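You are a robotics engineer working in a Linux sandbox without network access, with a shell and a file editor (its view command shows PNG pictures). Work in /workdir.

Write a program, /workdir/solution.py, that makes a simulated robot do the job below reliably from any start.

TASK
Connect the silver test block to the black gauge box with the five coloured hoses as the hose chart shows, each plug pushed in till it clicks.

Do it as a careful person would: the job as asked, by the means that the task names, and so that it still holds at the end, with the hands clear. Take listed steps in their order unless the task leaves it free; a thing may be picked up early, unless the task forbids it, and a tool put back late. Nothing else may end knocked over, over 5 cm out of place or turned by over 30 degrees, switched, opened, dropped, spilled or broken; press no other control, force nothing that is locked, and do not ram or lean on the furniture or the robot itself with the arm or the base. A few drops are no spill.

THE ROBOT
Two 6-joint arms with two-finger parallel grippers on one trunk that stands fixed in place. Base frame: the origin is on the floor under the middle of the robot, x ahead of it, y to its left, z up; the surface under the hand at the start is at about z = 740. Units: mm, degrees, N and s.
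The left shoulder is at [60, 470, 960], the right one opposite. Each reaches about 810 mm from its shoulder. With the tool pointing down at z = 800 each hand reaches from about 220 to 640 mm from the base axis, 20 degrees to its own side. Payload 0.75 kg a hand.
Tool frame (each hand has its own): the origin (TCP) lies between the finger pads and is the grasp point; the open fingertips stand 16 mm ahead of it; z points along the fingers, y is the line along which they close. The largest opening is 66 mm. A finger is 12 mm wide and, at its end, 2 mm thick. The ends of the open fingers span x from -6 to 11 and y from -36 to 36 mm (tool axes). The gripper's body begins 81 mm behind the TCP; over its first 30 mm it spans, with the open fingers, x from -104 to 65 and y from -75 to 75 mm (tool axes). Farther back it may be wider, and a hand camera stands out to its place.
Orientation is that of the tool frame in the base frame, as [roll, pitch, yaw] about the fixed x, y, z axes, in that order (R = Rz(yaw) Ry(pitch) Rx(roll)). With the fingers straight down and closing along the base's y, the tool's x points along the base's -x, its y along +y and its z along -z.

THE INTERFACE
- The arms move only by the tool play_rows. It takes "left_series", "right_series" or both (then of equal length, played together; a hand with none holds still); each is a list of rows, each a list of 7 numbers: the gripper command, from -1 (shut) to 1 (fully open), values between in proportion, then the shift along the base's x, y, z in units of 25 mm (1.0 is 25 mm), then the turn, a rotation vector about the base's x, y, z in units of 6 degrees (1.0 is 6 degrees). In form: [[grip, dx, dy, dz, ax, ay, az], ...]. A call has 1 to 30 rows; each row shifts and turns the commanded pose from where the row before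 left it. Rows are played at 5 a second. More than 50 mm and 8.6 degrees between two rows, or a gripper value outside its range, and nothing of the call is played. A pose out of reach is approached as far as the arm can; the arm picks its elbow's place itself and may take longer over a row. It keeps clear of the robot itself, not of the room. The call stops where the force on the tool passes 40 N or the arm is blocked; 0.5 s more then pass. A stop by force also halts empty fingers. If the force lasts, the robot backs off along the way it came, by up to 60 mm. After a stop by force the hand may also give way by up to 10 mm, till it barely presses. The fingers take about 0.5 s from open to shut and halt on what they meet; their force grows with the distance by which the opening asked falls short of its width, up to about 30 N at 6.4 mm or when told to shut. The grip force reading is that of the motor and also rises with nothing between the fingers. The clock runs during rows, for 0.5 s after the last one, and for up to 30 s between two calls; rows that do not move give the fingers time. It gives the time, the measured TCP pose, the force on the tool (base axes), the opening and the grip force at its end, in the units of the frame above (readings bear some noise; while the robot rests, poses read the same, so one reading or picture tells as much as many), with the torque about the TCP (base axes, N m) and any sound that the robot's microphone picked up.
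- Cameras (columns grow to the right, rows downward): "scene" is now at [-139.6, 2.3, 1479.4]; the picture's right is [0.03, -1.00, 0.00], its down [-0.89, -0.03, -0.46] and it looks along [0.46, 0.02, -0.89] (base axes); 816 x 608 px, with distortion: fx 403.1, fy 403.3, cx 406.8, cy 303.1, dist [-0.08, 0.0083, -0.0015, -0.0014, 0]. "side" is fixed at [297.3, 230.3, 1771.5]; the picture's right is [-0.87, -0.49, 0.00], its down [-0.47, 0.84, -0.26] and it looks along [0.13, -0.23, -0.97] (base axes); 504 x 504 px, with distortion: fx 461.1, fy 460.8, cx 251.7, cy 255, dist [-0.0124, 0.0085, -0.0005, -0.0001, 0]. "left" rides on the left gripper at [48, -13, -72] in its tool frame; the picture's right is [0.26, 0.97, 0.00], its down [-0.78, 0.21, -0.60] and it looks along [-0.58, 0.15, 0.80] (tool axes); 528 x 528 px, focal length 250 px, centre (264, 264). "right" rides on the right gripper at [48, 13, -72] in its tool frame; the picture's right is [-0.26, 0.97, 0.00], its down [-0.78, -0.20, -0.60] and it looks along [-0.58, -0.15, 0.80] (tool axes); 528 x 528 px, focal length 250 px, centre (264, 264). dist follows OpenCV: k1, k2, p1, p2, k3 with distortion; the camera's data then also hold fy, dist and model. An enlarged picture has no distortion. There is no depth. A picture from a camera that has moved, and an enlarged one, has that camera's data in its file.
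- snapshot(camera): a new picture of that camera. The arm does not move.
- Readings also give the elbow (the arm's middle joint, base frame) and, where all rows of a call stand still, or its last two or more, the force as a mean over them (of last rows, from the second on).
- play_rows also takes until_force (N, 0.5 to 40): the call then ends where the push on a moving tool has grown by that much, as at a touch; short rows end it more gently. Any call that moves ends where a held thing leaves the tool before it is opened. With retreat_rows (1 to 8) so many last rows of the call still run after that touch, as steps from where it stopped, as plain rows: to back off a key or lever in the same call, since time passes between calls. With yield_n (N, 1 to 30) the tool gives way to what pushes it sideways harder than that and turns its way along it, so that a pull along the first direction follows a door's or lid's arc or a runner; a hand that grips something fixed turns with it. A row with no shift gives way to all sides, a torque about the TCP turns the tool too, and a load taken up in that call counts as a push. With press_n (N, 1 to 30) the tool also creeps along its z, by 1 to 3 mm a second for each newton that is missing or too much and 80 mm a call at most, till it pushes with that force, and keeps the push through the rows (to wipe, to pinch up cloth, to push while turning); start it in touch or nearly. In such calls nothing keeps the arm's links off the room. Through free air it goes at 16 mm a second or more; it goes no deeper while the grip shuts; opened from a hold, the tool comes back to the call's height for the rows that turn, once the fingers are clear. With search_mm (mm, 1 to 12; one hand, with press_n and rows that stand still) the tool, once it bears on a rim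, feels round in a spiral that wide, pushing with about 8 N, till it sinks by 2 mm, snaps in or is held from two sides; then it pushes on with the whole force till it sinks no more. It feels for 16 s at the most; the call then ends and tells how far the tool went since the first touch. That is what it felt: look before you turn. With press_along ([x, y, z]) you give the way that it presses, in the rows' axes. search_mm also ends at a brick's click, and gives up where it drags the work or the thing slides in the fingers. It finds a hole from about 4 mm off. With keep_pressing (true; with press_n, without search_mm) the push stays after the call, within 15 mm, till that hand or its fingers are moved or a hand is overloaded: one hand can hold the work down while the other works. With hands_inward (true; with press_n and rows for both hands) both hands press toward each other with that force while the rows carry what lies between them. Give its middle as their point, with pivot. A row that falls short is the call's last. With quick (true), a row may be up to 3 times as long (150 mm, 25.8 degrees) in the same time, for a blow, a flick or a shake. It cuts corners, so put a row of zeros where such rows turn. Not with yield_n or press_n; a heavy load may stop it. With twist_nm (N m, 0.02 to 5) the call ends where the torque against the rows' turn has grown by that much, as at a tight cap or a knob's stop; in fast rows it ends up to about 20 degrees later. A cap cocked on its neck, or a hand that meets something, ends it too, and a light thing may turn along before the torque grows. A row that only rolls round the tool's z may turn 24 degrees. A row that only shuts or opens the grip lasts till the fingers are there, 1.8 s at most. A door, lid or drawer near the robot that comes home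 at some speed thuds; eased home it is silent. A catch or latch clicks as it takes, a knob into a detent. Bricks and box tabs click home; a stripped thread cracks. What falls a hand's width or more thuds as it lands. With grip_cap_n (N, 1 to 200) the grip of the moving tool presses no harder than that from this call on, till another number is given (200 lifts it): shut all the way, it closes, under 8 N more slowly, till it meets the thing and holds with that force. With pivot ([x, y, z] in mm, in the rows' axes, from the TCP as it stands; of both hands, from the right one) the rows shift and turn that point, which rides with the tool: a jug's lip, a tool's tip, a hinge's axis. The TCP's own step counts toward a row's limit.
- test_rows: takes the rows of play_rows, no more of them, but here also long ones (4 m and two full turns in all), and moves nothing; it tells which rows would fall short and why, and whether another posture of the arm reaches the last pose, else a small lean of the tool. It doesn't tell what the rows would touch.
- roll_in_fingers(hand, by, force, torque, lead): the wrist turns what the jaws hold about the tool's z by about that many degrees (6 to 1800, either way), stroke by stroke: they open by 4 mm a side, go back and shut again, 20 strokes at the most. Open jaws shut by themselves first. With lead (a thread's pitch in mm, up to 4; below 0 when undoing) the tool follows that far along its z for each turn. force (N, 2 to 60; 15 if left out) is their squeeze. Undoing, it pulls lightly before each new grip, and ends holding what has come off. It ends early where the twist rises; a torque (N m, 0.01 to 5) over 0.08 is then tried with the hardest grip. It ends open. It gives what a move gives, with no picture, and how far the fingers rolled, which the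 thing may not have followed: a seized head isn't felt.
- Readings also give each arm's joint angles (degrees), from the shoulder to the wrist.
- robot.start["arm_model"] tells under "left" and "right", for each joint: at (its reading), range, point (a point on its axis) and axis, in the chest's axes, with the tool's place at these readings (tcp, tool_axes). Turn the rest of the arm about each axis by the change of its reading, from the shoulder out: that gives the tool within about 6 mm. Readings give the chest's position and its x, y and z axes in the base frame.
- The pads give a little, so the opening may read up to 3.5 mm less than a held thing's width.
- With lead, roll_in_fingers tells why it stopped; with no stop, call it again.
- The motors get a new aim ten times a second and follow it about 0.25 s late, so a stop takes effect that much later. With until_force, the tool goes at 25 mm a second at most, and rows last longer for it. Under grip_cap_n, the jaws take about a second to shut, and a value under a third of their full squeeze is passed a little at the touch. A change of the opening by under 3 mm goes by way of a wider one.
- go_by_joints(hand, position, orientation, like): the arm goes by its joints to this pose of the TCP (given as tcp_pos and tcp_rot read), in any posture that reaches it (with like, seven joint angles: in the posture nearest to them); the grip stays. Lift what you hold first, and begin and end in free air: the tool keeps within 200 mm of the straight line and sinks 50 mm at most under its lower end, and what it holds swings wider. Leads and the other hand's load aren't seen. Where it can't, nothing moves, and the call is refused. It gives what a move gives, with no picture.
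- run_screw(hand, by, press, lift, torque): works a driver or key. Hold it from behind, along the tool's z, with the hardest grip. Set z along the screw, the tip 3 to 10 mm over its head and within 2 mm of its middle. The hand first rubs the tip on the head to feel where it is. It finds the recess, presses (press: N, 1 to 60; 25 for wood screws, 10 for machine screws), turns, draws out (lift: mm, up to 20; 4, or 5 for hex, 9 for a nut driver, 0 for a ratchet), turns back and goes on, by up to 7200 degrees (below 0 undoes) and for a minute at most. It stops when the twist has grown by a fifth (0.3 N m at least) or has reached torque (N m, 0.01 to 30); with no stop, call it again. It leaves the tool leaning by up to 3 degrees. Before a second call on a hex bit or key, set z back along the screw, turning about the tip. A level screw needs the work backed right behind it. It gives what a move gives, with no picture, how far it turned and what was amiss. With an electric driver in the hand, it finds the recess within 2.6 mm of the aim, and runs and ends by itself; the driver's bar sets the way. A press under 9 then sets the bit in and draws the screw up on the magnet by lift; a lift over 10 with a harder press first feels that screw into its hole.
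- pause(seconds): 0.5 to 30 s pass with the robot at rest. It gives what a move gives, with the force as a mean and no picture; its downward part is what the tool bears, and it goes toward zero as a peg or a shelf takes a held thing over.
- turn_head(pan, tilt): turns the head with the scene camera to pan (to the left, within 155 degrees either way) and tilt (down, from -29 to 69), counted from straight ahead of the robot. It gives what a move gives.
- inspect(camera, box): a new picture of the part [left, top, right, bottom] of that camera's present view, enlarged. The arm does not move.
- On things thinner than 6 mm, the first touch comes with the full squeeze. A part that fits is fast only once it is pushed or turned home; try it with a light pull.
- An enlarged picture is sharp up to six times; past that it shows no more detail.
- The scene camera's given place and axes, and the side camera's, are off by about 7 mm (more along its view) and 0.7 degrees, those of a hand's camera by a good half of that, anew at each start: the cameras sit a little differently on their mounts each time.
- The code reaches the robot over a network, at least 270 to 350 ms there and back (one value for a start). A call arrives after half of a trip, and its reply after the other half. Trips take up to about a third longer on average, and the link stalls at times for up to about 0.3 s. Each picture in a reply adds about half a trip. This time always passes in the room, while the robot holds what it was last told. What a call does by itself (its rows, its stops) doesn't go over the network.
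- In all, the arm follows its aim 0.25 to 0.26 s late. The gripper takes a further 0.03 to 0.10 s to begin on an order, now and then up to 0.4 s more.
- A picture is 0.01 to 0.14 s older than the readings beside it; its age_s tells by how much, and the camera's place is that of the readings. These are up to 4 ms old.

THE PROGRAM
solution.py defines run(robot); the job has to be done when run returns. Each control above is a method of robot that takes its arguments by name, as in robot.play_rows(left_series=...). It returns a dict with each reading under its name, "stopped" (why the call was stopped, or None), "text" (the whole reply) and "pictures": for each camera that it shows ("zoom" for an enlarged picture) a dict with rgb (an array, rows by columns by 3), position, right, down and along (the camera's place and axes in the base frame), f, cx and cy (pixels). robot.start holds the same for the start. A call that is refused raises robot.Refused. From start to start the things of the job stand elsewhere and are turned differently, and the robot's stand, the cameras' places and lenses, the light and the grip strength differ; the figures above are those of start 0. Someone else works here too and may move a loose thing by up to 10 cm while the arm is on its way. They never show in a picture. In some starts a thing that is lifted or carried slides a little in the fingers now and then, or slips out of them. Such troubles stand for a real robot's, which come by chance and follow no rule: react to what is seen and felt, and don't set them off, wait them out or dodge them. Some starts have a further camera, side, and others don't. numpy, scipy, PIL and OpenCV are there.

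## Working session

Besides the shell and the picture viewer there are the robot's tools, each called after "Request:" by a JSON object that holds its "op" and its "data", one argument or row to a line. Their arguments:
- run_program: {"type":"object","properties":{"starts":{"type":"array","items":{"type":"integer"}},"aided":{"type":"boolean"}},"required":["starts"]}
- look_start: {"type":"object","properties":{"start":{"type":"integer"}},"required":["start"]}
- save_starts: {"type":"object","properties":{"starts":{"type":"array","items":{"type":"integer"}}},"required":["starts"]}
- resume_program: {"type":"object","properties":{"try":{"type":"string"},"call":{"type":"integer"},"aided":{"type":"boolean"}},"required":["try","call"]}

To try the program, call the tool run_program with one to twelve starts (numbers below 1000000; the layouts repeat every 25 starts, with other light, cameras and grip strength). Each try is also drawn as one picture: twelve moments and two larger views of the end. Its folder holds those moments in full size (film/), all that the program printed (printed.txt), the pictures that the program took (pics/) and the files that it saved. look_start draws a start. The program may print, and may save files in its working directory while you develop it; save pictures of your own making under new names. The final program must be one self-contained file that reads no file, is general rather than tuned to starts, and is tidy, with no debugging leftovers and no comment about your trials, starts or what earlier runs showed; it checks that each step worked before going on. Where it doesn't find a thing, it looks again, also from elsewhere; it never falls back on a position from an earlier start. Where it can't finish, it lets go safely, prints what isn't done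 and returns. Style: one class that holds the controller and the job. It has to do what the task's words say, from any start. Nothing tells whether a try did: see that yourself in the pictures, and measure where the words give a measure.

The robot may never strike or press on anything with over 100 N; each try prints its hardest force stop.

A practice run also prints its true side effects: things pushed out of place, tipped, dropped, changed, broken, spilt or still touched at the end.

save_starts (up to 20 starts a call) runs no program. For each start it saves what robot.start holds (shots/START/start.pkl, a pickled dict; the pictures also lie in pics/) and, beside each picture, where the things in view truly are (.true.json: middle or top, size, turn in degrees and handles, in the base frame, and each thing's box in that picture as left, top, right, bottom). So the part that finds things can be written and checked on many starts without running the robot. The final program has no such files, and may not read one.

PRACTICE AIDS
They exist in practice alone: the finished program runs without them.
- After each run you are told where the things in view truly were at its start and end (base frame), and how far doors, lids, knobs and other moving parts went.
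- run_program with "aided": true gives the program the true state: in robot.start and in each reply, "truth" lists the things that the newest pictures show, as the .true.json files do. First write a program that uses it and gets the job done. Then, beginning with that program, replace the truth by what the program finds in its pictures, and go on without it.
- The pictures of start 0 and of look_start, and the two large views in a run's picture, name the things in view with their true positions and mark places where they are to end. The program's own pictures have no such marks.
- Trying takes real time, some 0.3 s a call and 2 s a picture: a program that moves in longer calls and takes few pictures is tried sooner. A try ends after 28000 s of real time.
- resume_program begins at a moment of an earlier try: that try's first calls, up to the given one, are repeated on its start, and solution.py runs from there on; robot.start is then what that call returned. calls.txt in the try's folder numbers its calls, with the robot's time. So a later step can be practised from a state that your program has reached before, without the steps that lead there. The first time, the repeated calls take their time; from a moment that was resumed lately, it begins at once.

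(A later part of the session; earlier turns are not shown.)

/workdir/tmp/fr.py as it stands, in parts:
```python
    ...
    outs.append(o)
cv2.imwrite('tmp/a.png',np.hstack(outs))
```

Request:
{"op": "run_program", "data": {
  "starts": [0,1,2],
  "aided": true
}}

```text
start 0: the program ran to its end; ended at 110 s after 74 calls; force stops 0; side effects: none; picture: runs/023_start0/film.png
truly, at the start (base frame, mm): blue test hose middle [419.0, 43.0, 743.0]; blue test plug middle [413.0, 317.0, 749.0], turned 9.0 degrees; blue test plug middle [413.0, -231.0, 749.0], turned 169.0 degrees; green test hose middle [271.0, -36.0, 743.0]; green test plug middle [274.0, 238.0, 749.0], turned 170.0 degrees; green test plug middle [268.0, -310.0, 749.0], turned 0.0 degrees; red test hose middle [396.0, -43.0, 743.0]; red test plug middle [402.0, 232.0, 749.0], turned 162.0 degrees; red test plug middle [397.0, -317.0, 749.0], turned 173.0 degrees; yellow test hose middle [449.0, -39.0, 743.0]; yellow test plug middle [458.0, 235.0, 749.0], turned -1.0 degrees; yellow test plug middle [441.0, -313.0, 749.0], turned 1.0 degrees; white test hose middle [328.0, 29.0, 743.0]; white test plug middle [327.0, 304.0, 749.0], turned 171.0 degrees; white test plug middle [329.0, -244.0, 749.0], turned 1.0 degrees; black gauge box middle [551.0, -132.0, 776.0], turned -82.0 degrees
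truly, at the end (base frame, mm): blue test hose middle [410.0, 43.0, 743.0]; blue test plug middle [413.0, 317.0, 749.0], turned 179.0 degrees; blue test plug middle [413.0, -232.0, 749.0], turned -178.0 degrees; green test hose middle [271.0, -36.0, 743.0]; green test plug middle [274.0, 238.0, 749.0], turned 170.0 degrees; green test plug middle [268.0, -310.0, 749.0], turned 0.0 degrees; red test hose middle [360.0, -47.0, 743.0]; red test plug middle [404.0, 218.0, 749.0], turned 161.0 degrees; red test plug middle [398.0, -313.0, 749.0], turned 169.0 degrees; yellow test hose middle [411.0, -70.0, 756.0]; yellow test plug middle [523.0, 126.0, 776.0], turned -88.0 degrees; yellow test plug middle [510.0, -249.0, 776.0], turned 43.0 degrees; white test hose middle [326.0, 29.0, 743.0]; white test plug middle [327.0, 304.0, 749.0], turned 174.0 degrees; white test plug middle [329.0, -245.0, 749.0], turned 175.0 degrees; blue check valve middle [360.0, -491.0, 755.0], turned 130.0 degrees
Not connected: blue hose at the test block, blue hose at the gauge box, green hose at the test block, green hose at the gauge box, red hose at the test block, red hose at the gauge box, white hose at the test block, white hose at the gauge box

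start 1: the program ran to its end; ended at 140 s after 97 calls; force stops 0; side effects: none; picture: runs/023_start1/film.png
truly, at the start (base frame, mm): blue test hose middle [451.0, -59.0, 744.0]; blue test plug middle [507.0, 206.0, 748.0], turned -179.0 degrees; blue test plug middle [425.0, -326.0, 747.0], turned 10.0 degrees; green test hose middle [304.0, -88.0, 743.0]; green test plug middle [289.0, 185.0, 749.0], turned 174.0 degrees; green test plug middle [319.0, -362.0, 749.0], turned 4.0 degrees; red test hose middle [385.0, -81.0, 743.0]; red test plug middle [379.0, 193.0, 749.0], turned 5.0 degrees; red test plug middle [391.0, -355.0, 749.0], turned 2.0 degrees; yellow test hose middle [463.0, -45.0, 743.0]; yellow test plug middle [462.0, 229.0, 749.0], turned -179.0 degrees; yellow test plug middle [462.0, -319.0, 749.0], turned 1.0 degrees; white test hose middle [360.0, -14.0, 743.0]; white test plug middle [366.0, 260.0, 749.0], turned 153.0 degrees; white test plug middle [353.0, -288.0, 749.0], turned 0.0 degrees; silver test block middle [612.0, 133.0, 773.0], turned -78.0 degrees
truly, at the end (base frame, mm): blue test hose middle [434.0, 65.0, 757.0]; blue test plug middle [540.0, 220.0, 776.0], turned 101.0 degrees; blue test plug middle [582.0, -83.0, 776.0], turned -105.0 degrees; green test hose middle [303.0, -88.0, 743.0]; green test plug middle [288.0, 185.0, 749.0], turned 4.0 degrees; green test plug middle [319.0, -362.0, 749.0], turned 178.0 degrees; red test hose middle [373.0, -79.0, 743.0]; red test plug middle [379.0, 193.0, 749.0], turned 172.0 degrees; red test plug middle [391.0, -352.0, 749.0], turned 3.0 degrees; yellow test hose middle [463.0, -45.0, 743.0]; yellow test plug middle [462.0, 229.0,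 749.0], turned -180.0 degrees; yellow test plug middle [462.0, -319.0, 749.0], turned 1.0 degrees; white test hose middle [353.0, -13.0, 743.0]; white test plug middle [366.0, 260.0, 749.0], turned 9.0 degrees; white test plug middle [353.0, -287.0, 749.0], turned 10.0 degrees; red check valve middle [360.0, -484.0, 755.0], turned 170.0 degrees
Not connected: green hose at the test block, green hose at the gauge box, red hose at the test block, red hose at the gauge box, yellow hose at the test block, yellow hose at the gauge box, white hose at the test block, white hose at the gauge box

start 2: the program ran to its end; ended at 113 s after 77 calls; force stops 0; side effects: none; picture: runs/023_start2/film.png
truly, at the start (base frame, mm): blue test hose middle [363.0, 66.0, 743.0]; blue test plug middle [364.0, 340.0, 749.0], turned 1.0 degrees; blue test plug middle [363.0, -208.0, 749.0], turned 2.0 degrees; green test hose middle [225.0, 77.0, 743.0]; green test plug middle [218.0, 351.0, 749.0], turned 175.0 degrees; green test plug middle [232.0, -197.0, 749.0], turned 2.0 degrees; red test hose middle [302.0, -36.0, 744.0]; red test plug middle [335.0, 236.0, 748.0], turned 178.0 degrees; red test plug middle [263.0, -307.0, 747.0], turned -8.0 degrees; yellow test hose middle [411.0, 94.0, 743.0]; yellow test plug middle [427.0, 368.0, 749.0], turned -3.0 degrees; yellow test plug middle [394.0, -179.0, 749.0], turned 2.0 degrees; white test hose middle [296.0, 50.0, 743.0]; white test plug middle [304.0, 320.0, 749.0], turned -14.0 degrees; white test plug middle [290.0, -219.0, 749.0], turned -13.0 degrees; black gauge box middle [515.0, -73.0, 776.0], turned -100.0 degrees
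truly, at the end (base frame, mm): blue test hose middle [349.0, 65.0, 743.0]; blue test plug middle [364.0, 337.0, 749.0], turned -7.0 degrees; blue test plug middle [363.0, -208.0, 749.0], turned 1.0 degrees; green test hose middle [225.0, 77.0, 743.0]; green test plug middle [218.0, 351.0, 749.0], turned 175.0 degrees; green test plug middle [232.0, -197.0, 749.0], turned 2.0 degrees; red test hose middle [279.0, -36.0, 744.0]; red test plug middle [328.0, 229.0, 747.0], turned 158.0 degrees; red test plug middle [263.0, -308.0, 747.0], turned -8.0 degrees; yellow test hose middle [359.0, 23.0, 757.0]; yellow test plug middle [500.0, 189.0, 776.0], turned 123.0 degrees; yellow test plug middle [440.0, -171.0, 776.0], turned -62.0 degrees; white test hose middle [279.0, 50.0, 743.0]; white test plug middle [305.0, 320.0, 749.0], turned 164.0 degrees; white test plug middle [292.0, -223.0, 749.0], turned 1.0 degrees; blue check valve middle [310.0, -441.0, 755.0], turned 130.0 degrees
Not connected: blue hose at the test block, blue hose at the gauge box, green hose at the test block, green hose at the gauge box, red hose at the test block, red hose at the gauge box, white hose at the test block, white hose at the gauge box
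```

```bash
cd /workdir; ls -dt runs/* | head -3; grep -v -- '-> o' runs/023_start0/dbg.txt | sed -n '13,200p' | cut -c1-200
```

```text
runs/023_start1
runs/023_start2
runs/023_start0
 10.8 hose white 0 [('left', array([336., 299.]), 90.0, np.float32(1.32)), ('right', array([ 342., -252.]), -90.0, np.float32(1.26))]
 10.8 ==== connect yellow
 21.1   move left [466.79 219.15 808.5 ] err [ -2.29   2.05 -10.3 ] [ 2.03  0.19 -0.24]
 21.1   move right [ 453.   -307.09  808.5 ] err [-3.7  -2.31 -3.7 ] [-1.4   0.08  0.56]
 21.1 spot left [(array([-3., 11.]), 75.0, np.float32(1.33), np.float32(1.0))]
 21.1 lying left [465.3  232.68 754.32] [  0.3  -11.32   5.82] yaw 82.19 q 0.71
 21.1 spot right [(array([-19.,   7.]), -90.0, np.float32(1.33), np.float32(0.83))]
 21.1 lying right [ 434.3  -310.19  746.88] [ 0.3   3.81 -1.62] yaw -94.97 q 0.79
 25.1   move left [463.83 221.99 784.  ] err [-0.73  1.81  2.5 ] [-0.02  0.56  0.14]
 25.1   move right [ 435.23 -299.44  776.56] err [-1.13 -1.36 -1.96] [-0.09  0.1  -0.37]
 25.1 lying left [464.33 232.44 752.54] [-0.97 -0.24 -1.78] yaw 81.70 q 0.79
 25.1 lying right [ 434.59 -311.81  747.49] [ 0.29 -1.62  0.61] yaw -96.25 q 0.45
 29.1   move left [463.85 229.18 763.67] err [-1.15  0.22  0.03] [-0.2   0.03 -0.2 ]
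 29.1   move right [ 434.95 -308.52  758.63] err [-0.75  0.12 -0.23] [-0.39  0.13  0.22]
 29.1 down [('left', [1.6, -1.4, 2.9]), ('right', [-1.5, -1.0, 3.6])]
 32.5   move left [460.91 210.11 818.1 ] err [ 1.29 -3.71 -1.2 ] [ 0.06 -0.29  0.19]
 32.5   move right [ 436.88 -289.42  813.2 ] err [2.72 1.82 1.6 ] [ 0.49 -0.15 -0.26]
 32.5 held left [ 3.96  0.56 10.76] pitch 16.21 yaw -0.54 q 0.55 gap 13.90
 32.5 held right [ 2.68 -0.6  10.95] pitch 23.45 yaw 0.70 q 0.45 gap 13.90
 39.0   move left [461.45 111.57 825.  ] err [ 1.65  3.23 -1.2 ] [-0.53  2.02  0.17]
 39.0   move right [ 431.11 -245.55  825.  ] err [1.09 0.35 0.1 ] [0.53 2.14 0.1 ]
 41.5   move left [483.28 114.33 793.33] err [-1.48 -2.43 -0.53] [ 0.32  0.12 -0.25]
 41.5 held left [ 4.23  0.5  10.53] pitch 15.17 yaw -0.42 q 0.58 gap 13.90
 41.5 socket left q 0.69 shown 0.71 sd [1.29 0.13 0.78] [0.72 1.06 0.9 ] rel [57.1  -2.88 -3.75]
 41.5    at [536.42 121.07 776.86] [-7.76 -2.49 -4.96] skew [ 2.04  2.08 -7.35]
 44.1   move left [491.73 115.24 788.22] err [-1.43  3.36 -3.52] [-0.14  0.13  0.01]
 44.1 held left [ 4.16  0.53 10.67] pitch 15.11 yaw -0.41 q 0.55 gap 13.90
 44.1 socket left q 0.62 shown 0.68 sd [0.86 0.07 0.56] [0.56 0.8  0.76] rel [46.11 -3.91  2.36]
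 44.1    at [535.22 120.42 776.39] [-1.2  -0.65 -0.47] skew [ 2.35  1.72 -8.09]
 46.6   move left [498.26 116.59 787.76] err [ 0.54 -1.99  3.34] [-0.19 -0.02 -0.05]
 48.1   glide left [ 3.71  2.1  -3.34] err [-0.68 -1.27 -0.16] [-1  1 -1  1 -1 -1]
 48.1 held left [ 4.16  0.53 10.67] pitch 15.12 yaw -0.44 q 0.52 gap 13.90
 48.1 socket left q 0.50 shown 0.90 sd [0.37 0.05 0.28] [0.39 0.4  0.38] rel [34.86  1.58 -0.44]
 48.1    at [534.78 120.89 775.94] [-0.45  0.47 -0.44] skew [ 2.21  1.85 -8.37]
 50.2   glide left [ 3.46  1.58 -0.61] err [ 0.15  0.76 -1.08] [-1  1 -1  1  0 -1]
 51.5   glide left [ 2.38 -0.78  1.14] err [-0.17  0.71 -1.04] [-1  1 -1  1  1 -1]
 52.8   glide left [ 2.21 -0.74  1.12] err [ 1.3  -0.2   0.38] [-1  1 -1  1  1 -1]
 54.2   glide left [ 0.2   0.2  -0.38] err [ 0.49 -0.38  0.18] [-1  1  0  0 -1  0]
 54.2 lined [57.3   0.49 -0.27] q [ 41.35  46.77  71.87 -13.33  47.86  49.98]
 55.6   slide F 0.0 [ 0.   -0.27  0.27] lead [-0.23  1.41 -0.92  0.16  0.55 -0.28] [-11.6, 7.9, 4.0] 
 57.1   slide F 1.2 [ 1.11 -0.18  0.53] lead [-0.41  1.31 -0.88 -0.26  0.36  0.15] [-10.5, 6.3, 0.7] 
 58.4   slide F 1.9 [ 2.38 -0.48  0.74] lead [-0.66  1.13 -0.63 -0.21 -0.02  0.  ] [-15.8, 9.9, 2.3] 
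 59.7   slide F 2.5 [ 3.64 -0.15  0.54] lead [-0.74  1.18 -0.88 -0.39  0.13  0.37] [-10.0, 5.1, 0.9] 
 61.1   slide F 3.1 [4.72 0.01 0.76] lead [-0.84  1.14 -0.82 -0.72 -0.12  0.28] [-17.8, 10.3, 1.4] 
 62.4   slide F 3.8 [ 5.21 -0.21  0.7 ] lead [-1.12  1.16 -1.05 -0.67 -0.03 -0.06] [-19.8, 10.2, 2.2] 
 63.7   slide F 5.0 [ 6.39 -0.26  0.26] lead [-1.33  0.91 -0.88 -1.01 -0.26  0.11] [-22.0, 10.2, 3.2] 
 65.0   slide F 5.7 [ 8.06 -0.01  0.6 ] lead [-1.47  0.91 -0.96 -1.   -0.28  0.24] [-21.1, 9.5, 0.1] 
 65.0 HEARD snap call 44
 66.3   slide F 5.9 [ 9.46 -0.08  0.2 ] lead [-1.56  0.88 -1.04 -1.02 -0.23  0.19] [-20.6, 8.4, 1.3] snap
 67.6 RESULT yellow left lean [22. -2.] seated True click True [ 9.6  -0.06  0.25]
 67.6 held left [ 3.03  0.6  11.02] pitch 10.11 yaw -1.70 q 0.31 gap 13.90
 67.6 socket left q 0.02 shown 0.11 sd [1.15 0.21 0.92] [0.73 0.75 0.73] rel [13.72 -0.25 -1.34]
 72.8   move left [498.19 120.41 835.31] err [-0.59 -3.11 -0.21] [ 0.19  0.1  -0.04]
 75.5   move right [ 452.88 -242.38  785.68] err [-2.38 -0.62 -3.78] [-0.46  0.47  0.07]
 75.5 held right [ 2.53 -0.65 11.12] pitch 23.22 yaw 0.46 q 0.62 gap 13.90
 75.5 socket right q 0.67 shown 0.61 sd [1.25 0.29 0.48] [0.73 1.44 1.93] rel [ 65.08 -23.41   5.28]
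 75.5    at [ 520.96 -253.88  776.28] [  3.24 -12.25   1.9 ] skew [ 1.34  0.31 -3.14]
 78.8   move right [ 472.16 -255.12  787.32] err [-0.66 -0.78  0.68] [ 0.08 -0.03 -0.04]
 78.8 held right [ 2.61 -0.62 11.01] pitch 23.32 yaw 0.49 q 0.59 gap 13.90
 78.8 socket right q 0.63 shown 0.64 sd [0.83 0.2  0.38] [0.5  0.9  0.86] rel [47.42 -4.54 -1.  ]
 78.8    at [ 521.61 -253.08  776.77] [0.65 0.8  0.5 ] skew [ 1.01 -0.31 -3.91]
 81.3   move right [ 481.59 -258.36  787.9 ] err [1.01 0.16 0.2 ] [ 0.31 -0.24  0.05]
 82.5   glide right [ 2.93 -0.08 -0.33] err [-0.81  0.05 -0.57] [-1  1 -1  1  1 -1]
 82.5 held right [ 2.64 -0.62 10.99] pitch 23.37 yaw 0.50 q 0.57 gap 13.90
 82.5 socket right q 0.63 shown 0.38 sd [0.94 0.23 0.45] [0.39 0.58 0.58] rel [35.38 -0.27  0.08]
 82.5    at [ 522.01 -252.9   776.79] [0.4  0.18 0.02] skew [ 1.08 -0.29 -4.  ]
 84.9   glide right [ 3.98 -0.25  0.07] err [ 1.01  1.61 -1.14] [-1  1 -1  1  1 -1]
 86.2   glide right [ 1.48 -1.64  1.11] err [-0.47 -0.34 -1.01] [-1  0 -1  1  1 -1]
 87.4   glide right [2.49 0.34 1.06] err [-0.93 -0.08  0.24] [-1  1 -1  1  1 -1]
 88.7   glide right [ 2.43  0.08 -0.24] err [0.54 0.17 0.54] [-1  1 -1  1  1 -1]
 88.7 lined [57.3   0.29 -0.01] q [ 29.67  30.49 105.57 -21.38  23.87  42.49]
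 90.0   slide F 0.0 [0.52 0.16 0.29] lead [-0.16  1.21 -0.52 -0.12  0.14  0.08] [-10.8, -3.9, 3.2] 
 91.3   slide F 0.8 [2.01 0.15 0.5 ] lead [-0.23  1.04 -0.29 -0.42 -0.4   0.24] [-12.2, -4.2, 3.2] 
 92.6   slide F 1.2 [3.31 0.05 0.6 ] lead [-0.27  1.05 -0.4  -0.44 -0.42  0.22] [-11.7, -3.6, 4.2] 
 94.0   slide F 1.8 [4.84 0.28 0.66] lead [-0.22  0.99 -0.4  -1.1  -0.45  0.88] [-10.2, -2.3, 5.6] 
 95.3   slide F 2.2 [5.33 0.24 0.66] lead [-0.25  1.11 -0.76 -1.19 -0.28  0.92] [-17.0, -6.2, 4.1] 
 96.6   slide F 3.4 [6.17 0.26 0.36] lead [-0.53  0.86 -0.69 -0.55 -0.72 -0.26] [-19.4, -6.6, 4.8] 
 97.9   slide F 4.3 [7.84 0.16 0.41] lead [-0.4   0.73 -0.66 -1.47 -0.75  0.9 ] [-17.4, -5.5, 1.2] 
 97.9 HEARD snap call 68
 99.2   slide F 4.6 [ 9.95 -0.03  0.26] lead [-0.35  0.68 -0.73 -1.52 -0.55  0.99] [-14.6, -3.3, 2.5] snap
100.5 RESULT yellow right lean [22.  0.] seated True click True [10.15 -0.02  0.36]
100.5 held right [ 1.81 -0.69 11.16] pitch 20.42 yaw 0.75 q 0.40 gap 13.90
100.5 socket right q 0.03 shown 0.01 sd [1.4  1.33 0.89] [0.75 0.75 0.75] rel [13.27 -0.41 -1.84]
106.2   move right [ 479.62 -259.42  835.04] err [1.98 1.02 1.66] [ 0.01 -0.1  -0.  ]
110.2   move left [300 470 980] err [ 2.2 -1.  15.6] [ 0.22 -1.77  0.19]
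110.2   move right [ 300 -470  980] err [2.1 2.3 9. ] [-0.5  -0.92 -0.4 ]
```

```bash
cd /workdir; cp -r src tmp/src_v2; for s in 1 2; do echo == $s; grep -v -- '-> o' runs/023_start$s/dbg.txt | sed -n '14,200p' | grep -v ' move \| glide \|  at ' | cut -c1-150; done
```

```text
== 1
 13.4 hose yellow 16 [('left', array([457., 218.]), 90.0, np.float32(1.37)), ('right', array([ 458., -331.]), -90.0, np.float32(1.29))]
 13.4 hose white 0 [('left', array([363., 252.]), 90.0, np.float32(1.29)), ('right', array([ 351., -299.]), -95.0, np.float32(1.19))]
 13.4 ==== connect blue
 23.3 spot left [(array([ 4., 11.]), 85.0, np.float32(1.36), np.float32(1.0))]
 23.3 lying left [505.94 206.03 747.27] [ 0.94 -2.97 -1.23] yaw 88.27 q 0.67
 23.3 spot right [(array([-3.,  8.]), -90.0, np.float32(1.27), np.float32(0.67))]
 23.3 lying right [ 418.7  -327.3   746.66] [-0.3   2.7  -1.84] yaw -81.17 q 0.72
 27.2 lying left [506.52 206.23 747.64] [0.58 0.2  0.36] yaw 87.82 q 0.47
 27.2 lying right [ 419.77 -328.22  746.67] [ 1.07 -0.92  0.01] yaw -80.96 q 0.76
 31.3 down [('left', [3.0, -3.6, 3.0]), ('right', [2.4, 4.0, 8.3])]
 34.6 held left [ 2.53  0.29 12.74] pitch 19.35 yaw 0.70 q 0.37 gap 15.90
 34.6 held right [ 0.43 -0.67 10.18] pitch 23.00 yaw -0.82 q 0.23 gap 15.90
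 42.8 held left [ 2.39  0.33 12.86] pitch 19.28 yaw 1.14 q 0.42 gap 15.90
 42.8 socket left q 0.71 shown 1.00 sd [0.56 0.04 0.24] [0.51 0.84 0.84] rel [66.1  -0.1   2.74]
 46.0 held left [ 2.5   0.33 12.72] pitch 19.34 yaw 1.12 q 0.38 gap 15.90
 46.0 socket left q 0.66 shown 1.00 sd [0.36 0.03 0.18] [0.41 0.55 0.57] rel [47.65  0.1   1.12]
 49.9 held left [ 2.54  0.33 12.65] pitch 19.37 yaw 1.10 q 0.36 gap 15.90
 49.9 socket left q 0.56 shown 0.85 sd [0.26 0.03 0.15] [0.35 0.42 0.41] rel [35.64 -0.18  0.55]
 55.9 lined [57.3  -0.14 -0.1 ] q [ 32.57  39.17  87.04 -17.78  40.45  52.18]
 57.2   slide F 0.0 [-0.62  0.17 -0.65] lead [-0.3   1.21 -0.53  0.11  0.03 -0.37] [-13.1, 6.9, 2.6] 
 58.5   slide F 1.4 [ 1.05 -0.45 -0.34] lead [-0.46  0.9  -0.08 -0.52 -0.47  0.23] [-7.0, 1.0, 2.3] 
 59.7   slide F 1.7 [ 1.47 -0.44 -0.39] lead [-0.67  1.01 -0.41 -0.28 -0.34 -0.37] [-13.6, 5.6, 3.1] 
 61.0   slide F 2.9 [ 3.47 -0.39 -0.35] lead [-0.78  0.84 -0.38 -0.5  -0.3   0.08] [-15.4, 5.4, 2.4] 
 62.3   slide F 3.0 [ 4.23 -0.42 -0.64] lead [-0.87  0.86 -0.41 -0.61 -0.52  0.08] [-17.7, 6.3, 3.9] 
 63.5   slide F 3.9 [ 5.23 -0.44 -0.24] lead [-1.08  0.78 -0.39 -0.72 -0.73 -0.14] [-20.4, 7.6, 2.0] 
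 64.8   slide F 4.7 [ 5.54 -0.49 -0.24] lead [-1.28  0.84 -0.68 -0.85 -0.64  0.  ] [-20.9, 6.5, 1.7] 
 66.1   slide F 6.1 [ 6.17 -0.36 -0.38] lead [-1.46  0.73 -0.77 -1.29 -0.71  0.26] [-22.8, 4.5, 4.1] 
 66.1 HEARD snap call 46
 67.4   press [ 9.8  -0.38 -0.45] lead [-1.63  0.32 -0.54 -1.48 -0.62  0.23] [-20.5, 3.7, -2.4] snap
 70.0 RESULT blue left lean [22.  0.] seated True click True [ 9.92 -0.22 -0.35]
 70.0 held left [ 2.56  0.28 12.55] pitch 16.10 yaw 0.62 q 0.31 gap 15.90
 70.0 socket left q 0.35 shown 0.26 sd [0.9  0.14 0.55] [0.58 0.74 0.64] rel [14.12 -0.26 -0.59]
 77.8 held right [ 0.84 -0.54  9.64] pitch 23.12 yaw -0.15 q 0.30 gap 15.90
 77.8 socket right q 0.73 shown 1.00 sd [0.56 0.05 0.2 ] [0.49 0.98 0.99] rel [76.07 -1.74  3.52]
 81.4 held right [ 2.39 -0.17  7.45] pitch 24.53 yaw -0.16 q 0.28 gap 15.90
 81.4 socket right q 0.68 shown 1.00 sd [0.35 0.04 0.15] [0.38 0.58 0.58] rel [48.74 -0.73  0.66]
 85.4 held right [ 2.36 -0.2   7.69] pitch 24.91 yaw -0.15 q 0.28 gap 15.90
 85.4 socket right q 0.57 shown 0.70 sd [0.25 0.03 0.12] [0.35 0.49 0.46] rel [33.75 -0.7   0.14]
 91.3 lined [57.29  0.2  -0.79] q [ 39.44  51.28  69.21 -16.82  28.22  75.32]
 92.6   slide F 0.0 [-3.24  1.41 -0.88] lead [-0.36  1.23 -0.54  0.37  0.09 -0.65] [-16.5, -9.7, 5.9] 
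 93.9   slide F 1.5 [-3.25  2.48 -1.25] lead [-0.82  0.93 -0.18 -0.4  -0.31  0.18] [-22.4, -11.8, 4.9] 
 95.2   slide F 3.1 [-3.18  2.81 -1.7 ] lead [-1.36  0.67  0.04 -0.53 -0.68 -0.13] [-23.6, -11.2, 5.8] 
 96.4   slide F 4.7 [-3.2   2.92 -1.77] lead [-1.88  0.57 -0.03 -0.52 -0.79 -0.22] [-19.8, -4.4, 4.0] 
 97.7   slide F 6.3 [-3.29  2.88 -1.92] lead [-2.3   0.52 -0.2  -1.12 -0.77  0.3 ] [-22.0, -3.5, 4.2] 
 99.0 RESULT blue right lean [24. 26.] seated False click False [-3.88  3.13 -1.79]
 99.0 held right [ 2.28 -0.13  7.51] pitch 23.37 yaw 0.02 q 0.27 gap 15.90
 99.0 socket right q 0.53 shown 0.68 sd [0.24 0.03 0.12] [0.39 0.53 0.54] rel [28.34 -2.92  1.4 ]
104.0 held right [ 0.58 -0.52 10.22] pitch 21.19 yaw 0.37 q 0.62 gap 15.50
104.0 socket right q 0.70 shown 0.98 sd [0.54 0.05 0.22] [0.48 0.86 0.82] rel [59.57  0.57 -4.06]
106.8 held right [ 0.59 -0.52 10.2 ] pitch 21.21 yaw 0.38 q 0.60 gap 15.50
106.8 socket right q 0.66 shown 0.98 sd [0.34 0.04 0.17] [0.4  0.57 0.55] rel [46.26 -1.16 -0.9 ]
110.8 held right [ 0.56 -0.52 10.24] pitch 21.18 yaw 0.39 q 0.61 gap 15.50
110.8 socket right q 0.59 shown 0.77 sd [0.25 0.03 0.13] [0.34 0.45 0.44] rel [34.39 -0.87  0.49]
116.9 lined [57.3   0.12  0.01] q [38.39 51.28 67.74 -9.42 30.72 67.84]
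118.2   slide F 0.0 [ 0.43  0.02 -0.05] lead [-0.21  1.16 -0.37  0.05  0.14 -0.16] [-14.0, -10.7, 3.0] 
119.5   slide F 0.6 [ 1.28 -0.15  0.19] lead [-0.45  1.16 -0.36  0.13 -0.13 -0.55] [-15.0, -8.6, 2.9] 
120.7   slide F 1.5 [ 2.28  0.6  -0.27] lead [-0.73  0.89  0.01 -0.21 -0.48 -0.32] [-17.5, -10.4, 2.8] 
122.0   slide F 2.3 [ 3.73  0.31 -0.07] lead [-0.92  0.87 -0.05 -0.36 -0.52 -0.24] [-15.9, -7.1, 2.4] 
123.3   slide F 2.7 [ 4.48  0.26 -0.3 ] lead [-1.11  0.86 -0.08 -0.39 -0.71 -0.13] [-19.0, -8.2, 3.2] 
124.6   slide F 3.7 [ 5.59  0.4  -0.17] lead [-1.37  0.83 -0.25 -0.59 -0.52 -0.14] [-10.5, -0.7, 4.5] 
125.8   slide F 4.4 [ 5.88  0.5  -0.32] lead [-1.59  0.88 -0.47 -0.99 -0.47  0.24] [-17.7, -4.9, 3.3] 
127.2   slide F 5.8 [ 8.07  0.46 -1.03] lead [-1.88  0.46  0.01 -1.15 -0.86  0.25] [-20.8, -6.6, 0.9] 
127.2 HEARD snap call 91
128.4   slide F 5.8 [ 9.95  0.52 -0.8 ] lead [-1.93  0.47  0.04 -0.98 -0.94  0.2 ] [-21.1, -5.7, 1.0] snap
129.8 RESULT blue right lean [24. 26.] seated True click True [ 9.87  0.32 -0.56]
129.8 held right [ 0.81 -0.43  8.83] pitch 20.19 yaw 0.89 q 0.56 gap 13.90
129.8 socket right q 0.07 shown 0.23 sd [1.12 0.12 0.67] [0.72 0.75 0.73] rel [15.16 -0.26 -1.05]
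== 2
 10.7 ==== connect yellow
 21.0 spot left [(array([-14.,  -6.]), 90.0, np.float32(1.33), np.float32(0.83))]
 21.0 lying left [422.59 367.09 749.53] [ 0.59 -3.91  1.03] yaw 90.46 q 0.73
 21.0 spot right [(array([  2., -16.]), -90.0, np.float32(1.39), np.float32(1.0))]
 21.0 lying right [ 402.78 -185.05  750.79] [0.78 7.95 2.29] yaw -95.36 q 0.79
 25.0 lying left [422.69 370.17 747.62] [ 0.1   3.08 -1.92] yaw 89.99 q 0.74
 25.0 lying right [ 401.45 -185.24  749.08] [-1.32 -0.19 -1.71] yaw -96.27 q 0.56
 29.4 down [('left', [3.2, -3.3, 6.7]), ('right', [0.4, 0.9, 3.8])]
 32.8 held left [ 0.44  0.33 10.38] pitch 21.76 yaw -0.09 q 0.47 gap 13.90
 32.8 held right [ 1.85 -0.88 11.88] pitch 22.57 yaw -1.54 q 0.29 gap 13.90
 41.1 held left [ 0.48  0.34 10.32] pitch 21.65 yaw 0.33 q 0.57 gap 13.90
 41.1 socket left q 0.70 shown 0.86 sd [0.9  0.13 0.38] [0.61 1.29 1.07] rel [67.61 13.97 -2.49]
 44.5 held left [ 0.5   0.32 10.29] pitch 21.70 yaw 0.29 q 0.52 gap 13.90
 44.5 socket left q 0.66 shown 0.96 sd [0.34 0.04 0.17] [0.42 0.6  0.58] rel [46.36  1.03 -1.09]
 48.5 held left [ 0.49  0.33 10.3 ] pitch 21.68 yaw 0.26 q 0.51 gap 13.90
 48.5 socket left q 0.55 shown 0.66 sd [0.39 0.06 0.21] [0.36 0.55 0.43] rel [34.08  0.03 -1.05]
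 54.3 lined [57.3   0.19 -0.3 ] q [ 37.27  35.67  94.93 -20.13  35.58  53.47]
 55.6   slide F 0.0 [ 0.07 -0.38  0.76] lead [-0.24  1.32 -0.67  0.23  0.3  -0.32] [-10.1, 6.5, 3.1] 
 57.0   slide F 0.9 [ 0.84 -0.66  0.56] lead [-0.38  1.17 -0.57 -0.12 -0.05 -0.01] [-11.3, 6.3, 2.8] 
 58.3   slide F 1.9 [ 2.87 -0.3   0.65] lead [-0.54  0.95 -0.46  0.21 -0.23 -0.66] [-9.4, 3.2, 2.9] 
 59.5   slide F 1.9 [ 3.88 -0.61  0.45] lead [-0.66  1.01 -0.61  0.33 -0.2  -0.99] [-15.7, 7.4, 4.5] 
 60.8   slide F 2.7 [ 5.16 -0.52  0.3 ] lead [-0.74  0.88 -0.57  0.09 -0.39 -0.63] [-10.1, 2.0, 5.4] 
 62.1   slide F 3.2 [ 5.43 -0.67  0.31] lead [-0.78  0.98 -0.83 -0.43 -0.33 -0.25] [-18.6, 7.3, 4.0] 
 63.4   slide F 4.6 [ 5.91 -0.6   0.46] lead [-0.93  0.87 -0.91 -0.81 -0.53  0.08] [-20.7, 8.5, 4.5] 
 64.7   slide F 5.8 [ 7.54 -0.61  0.31] lead [-1.06  0.66 -0.9  -0.92 -0.52 -0.27] [-20.3, 9.4, 2.7] 
 64.7 HEARD snap call 44
 65.9   slide F 6.1 [ 9.77 -0.46  0.41] lead [-1.09  0.64 -1.   -0.71 -0.33 -0.37] [-20.8, 6.6, 0.9] snap
 67.2 RESULT yellow left lean [22.  0.] seated True click True [ 9.96 -0.3   0.41]
 67.2 held left [-0.21  0.47 10.33] pitch 18.75 yaw 0.34 q 0.27 gap 13.90
 67.2 socket left q 0.03 shown 0.02 sd [1.37 1.34 0.92] [0.75 0.75 0.75] rel [13.73  0.15 -1.97]
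 75.2 held right [ 2.93 -0.69 11.01] pitch 19.64 yaw -0.35 q 0.72 gap 13.90
 75.2 socket right q 0.66 shown 0.65 sd [1.37 0.3  0.66] [0.63 1.19 1.34] rel [60.2  -8.88 -5.81]
 78.0 held right [ 4.02 -0.53 10.24] pitch 16.15 yaw 0.80 q 0.58 gap 13.90
 78.0 socket right q 0.66 shown 0.63 sd [0.89 0.22 0.49] [0.5  0.78 0.9 ] rel [47.38 -7.15 -3.51]
 82.0 held right [ 2.92 -0.7  11.03] pitch 19.62 yaw -0.27 q 0.65 gap 13.90
 82.0 socket right q 0.74 shown 0.36 sd [0.73 0.18 0.51] [0.43 0.49 0.57] rel [32.16  0.56  1.72]
 87.8 lined [57.15 -1.41 -3.86] q [ 44.65  33.88  97.52 -21.74  41.24  72.04]
 89.2   slide F 0.0 [-0.89  0.27  0.17] lead [-0.26  1.21 -0.42  0.08  0.32  0.  ] [-7.3, -6.2, 1.0] 
 90.5   slide F 0.5 [-0.51  0.25  0.23] lead [-0.45  1.23 -0.52 -0.1   0.17  0.09] [-8.8, -4.5, 0.4] 
 91.9   slide F 1.8 [0.98 0.27 0.29] lead [-0.61  1.03 -0.3  -0.5  -0.14  0.37] [-9.9, -4.3, 2.1] 
 93.2   slide F 2.2 [2.05 0.51 0.39] lead [-0.77  1.01 -0.32 -0.55 -0.23  0.19] [-11.4, -6.2, 2.9] 
 94.4   slide F 3.0 [3.61 0.23 0.25] lead [-0.83  0.92 -0.29 -0.83 -0.34  0.59] [-13.2, -5.2, 0.8] 
 95.7   slide F 3.3 [4.12 0.62 0.2 ] lead [-1.01  0.93 -0.34 -1.01 -0.42  0.58] [-15.5, -5.9, 3.1] 
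 96.9   slide F 4.5 [ 4.81  0.34 -0.05] lead [-1.28  0.84 -0.49 -1.   -0.44  0.46] [-15.0, -2.8, 2.9] 
 98.3   slide F 5.6 [5.53 0.3  0.15] lead [-1.49  0.83 -0.62 -1.19 -0.45  0.57] [-16.1, -1.4, 3.2] 
 99.6   slide F 6.6 [6.   0.42 0.1 ] lead [-1.69  0.81 -0.76 -1.56 -0.42  0.72] [-22.8, -4.6, 3.6] 
 99.6 HEARD snap call 70
100.9   press [9.29 0.47 0.09] lead [-1.88  0.46 -0.52 -1.71 -0.52  0.82] [-19.6, -2.9, 0.4] snap
103.5 RESULT yellow right lean [22.  0.] seated True click True [ 9.4   0.31 -0.01]
103.5 held right [ 3.5  -0.59 10.18] pitch 13.78 yaw 1.20 q 0.33 gap 13.90
103.5 socket right q 0.01 shown 0.01 sd [1.31 1.35 0.99] [0.75 0.75 0.75] rel [14.79 -0.65 -3.01]
```

```bash
cd /workdir && cat > tmp/o.py <<'EOF'
# o.py cols size run:num ... -> tmp/a.png
import sys,cv2,numpy as np,glob
cols,size=int(sys.argv[1]),int(sys.argv[2]); ims=[]
for a in sys.argv[3:]:
    r,ns=a.split(':')
    for n in ns.split(','):
        im=cv2.imread(f'runs/{r}/o{int(n):03d}.jpg'); s=size/max(im.shape[:2]); im=cv2.resize(im,None,fx=s,fy=s,interpolation=cv2.INTER_AREA)
        c=np.zeros((size,size,3),'uint8'); c[:im.shape[0],:im.shape[1]]=im[:size,:size]; cv2.putText(c,f'{r} {n}',(3,14),0,0.5,(255,0,255)); ims.append(c)
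while len(ims)%cols: ims.append(np.zeros_like(ims[0]))
cv2.imwrite('tmp/a.png',np.vstack([np.hstack(ims[i:i+cols]) for i in range(0,len(ims),cols)]))
EOF
for s in 1 2; do grep -A1 'held' runs/023_start$s/dbg.txt | grep -v '^--' | paste - - | awk '{print $1,$3,$NF,$(NF-4)}' | tr '\n' ';'; echo; done; python3 tmp/o.py 3 600 023_start1:7,8,19,21 023_start2:8,19
```

```text
34.6 left o008 0.37;34.6 right o009 0.23;42.8 left o010 0.42;46.0 left o012 0.38;49.9 left o014 0.36;70.0 left o016 0.31;77.8 right o018 0.30;81.4 right o020 0.28;85.4 right o022 0.28;99.0 right o024 0.27;104.0 right o026 0.62;106.8 right o028 0.60;110.8 right o030 0.61;129.8 right o032 0.56;
32.8 left o007 0.47;32.8 right o008 0.29;41.1 left o009 0.57;44.5 left o011 0.52;48.5 left o013 0.51;67.2 left o015 0.27;75.2 right o017 0.72;78.0 right o019 0.58;82.0 right o021 0.65;103.5 right o023 0.33;
```

View /workdir/tmp/a.png

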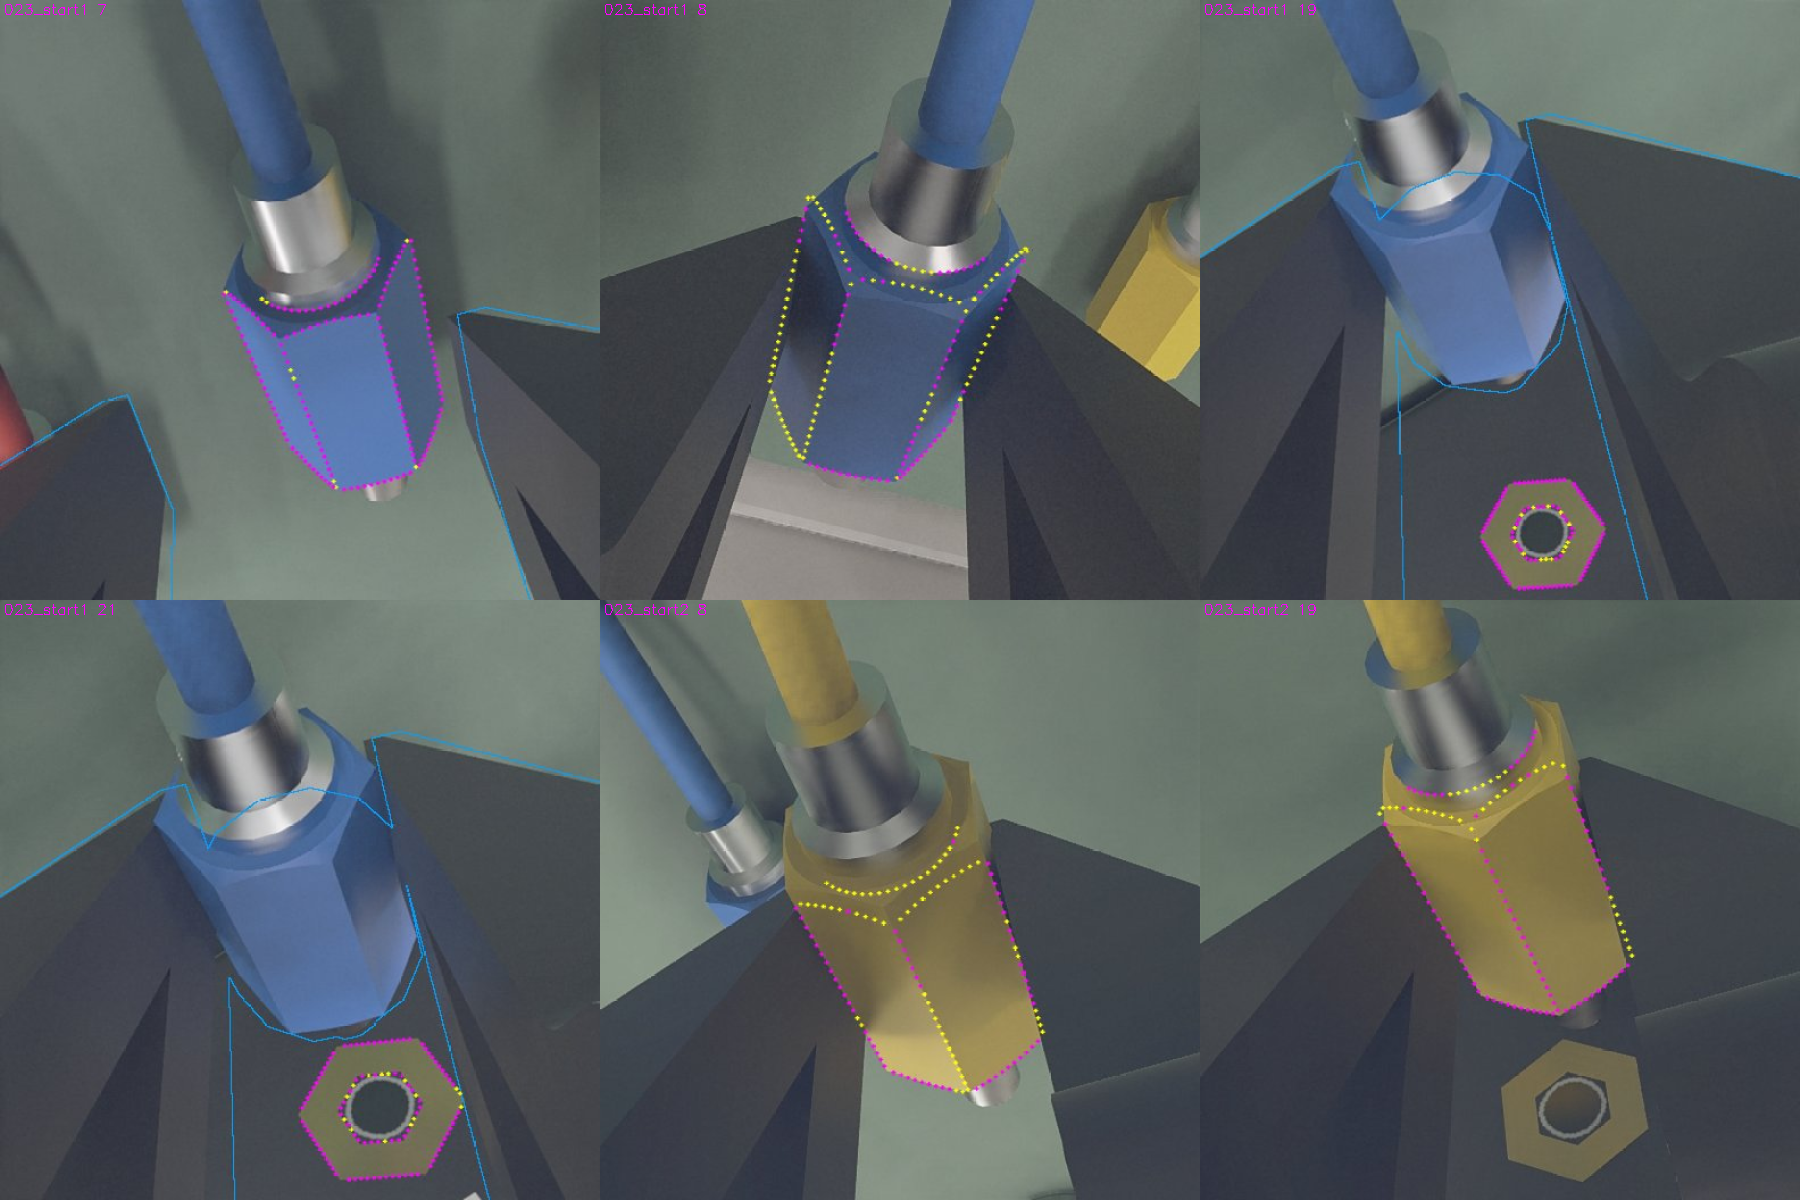

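```bash
cd /workdir && for s in 0 1 2; do ls -l --time-style=full-iso runs/023_start$s/o001.jpg runs/023_start$s/dbg.txt runs/023_start$s/film.png | awk '{print $7,$9}'; done; du -sh runs/023_start0 runs; df -h /workdir | tail -1; cat tmp/v1.py | head -40
```

```text
23:49:24.564773503 runs/023_start0/dbg.txt
00:00:00.000000000 runs/023_start0/film.png
23:45:09.260167731 runs/023_start0/o001.jpg
23:50:42.578096520 runs/023_start1/dbg.txt
00:00:00.000000000 runs/023_start1/film.png
23:45:09.280071060 runs/023_start1/o001.jpg
23:49:30.994093904 runs/023_start2/dbg.txt
00:00:00.000000000 runs/023_start2/film.png
23:45:10.580600792 runs/023_start2/o001.jpg
13M	runs/023_start0
546M	runs
/dev/vda        252G  2.3G   79G   3% /
import sys,time,json,glob; sys.path.insert(0,'tmp')
from load import *
np.set_printoptions(precision=2,suppress=True,linewidth=200)
def note(*a): pass
for f in ('a_head','b_geo','c_vis'): exec(open(f'src/{f}.py').read())
ims=[]
for s,L in logs('007*'):
    P=[l[2] for l in L if l[0]=='pic']
    mat=mat_colour(P[1]); V=[make_view(p,mat) for p in P[1:3]]
    t=time.time()
    print(s,mat); B={h:find_box(V,h) for h in HANDS}
    T=top_view(V,LYING_Z)
    tr=[t for f in glob.glob(f'shots/{s%25}/pics/*.true.json') for t in json.load(open(f))['things']]
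    ims.append(likeness(T,'white'));ims.append(likeness(T,'bright'));ims.append(likeness(T,'yellow'))
    for c in ('white','bright'):
        pl=find_plugs(likeness(T,c),MAP_CORNER)
        G=np.array([t['centre'] for t in tr if t['name']=='white'+' test plug'])
        print('  ',c,' '.join('%s(%.2f,%.2f)%d'%('OK' if np.linalg.norm(G-p.pos,axis=1).min()<28 else str(p.pos[:2].astype(int)),p.score,p.hose,p.yaw) for p in pl[:4]))
print(time.time()-t)

grid([np.dstack([(i[::-1,::-1]*255).astype('uint8')]*3) for i in ims[:15]],3,540)
```

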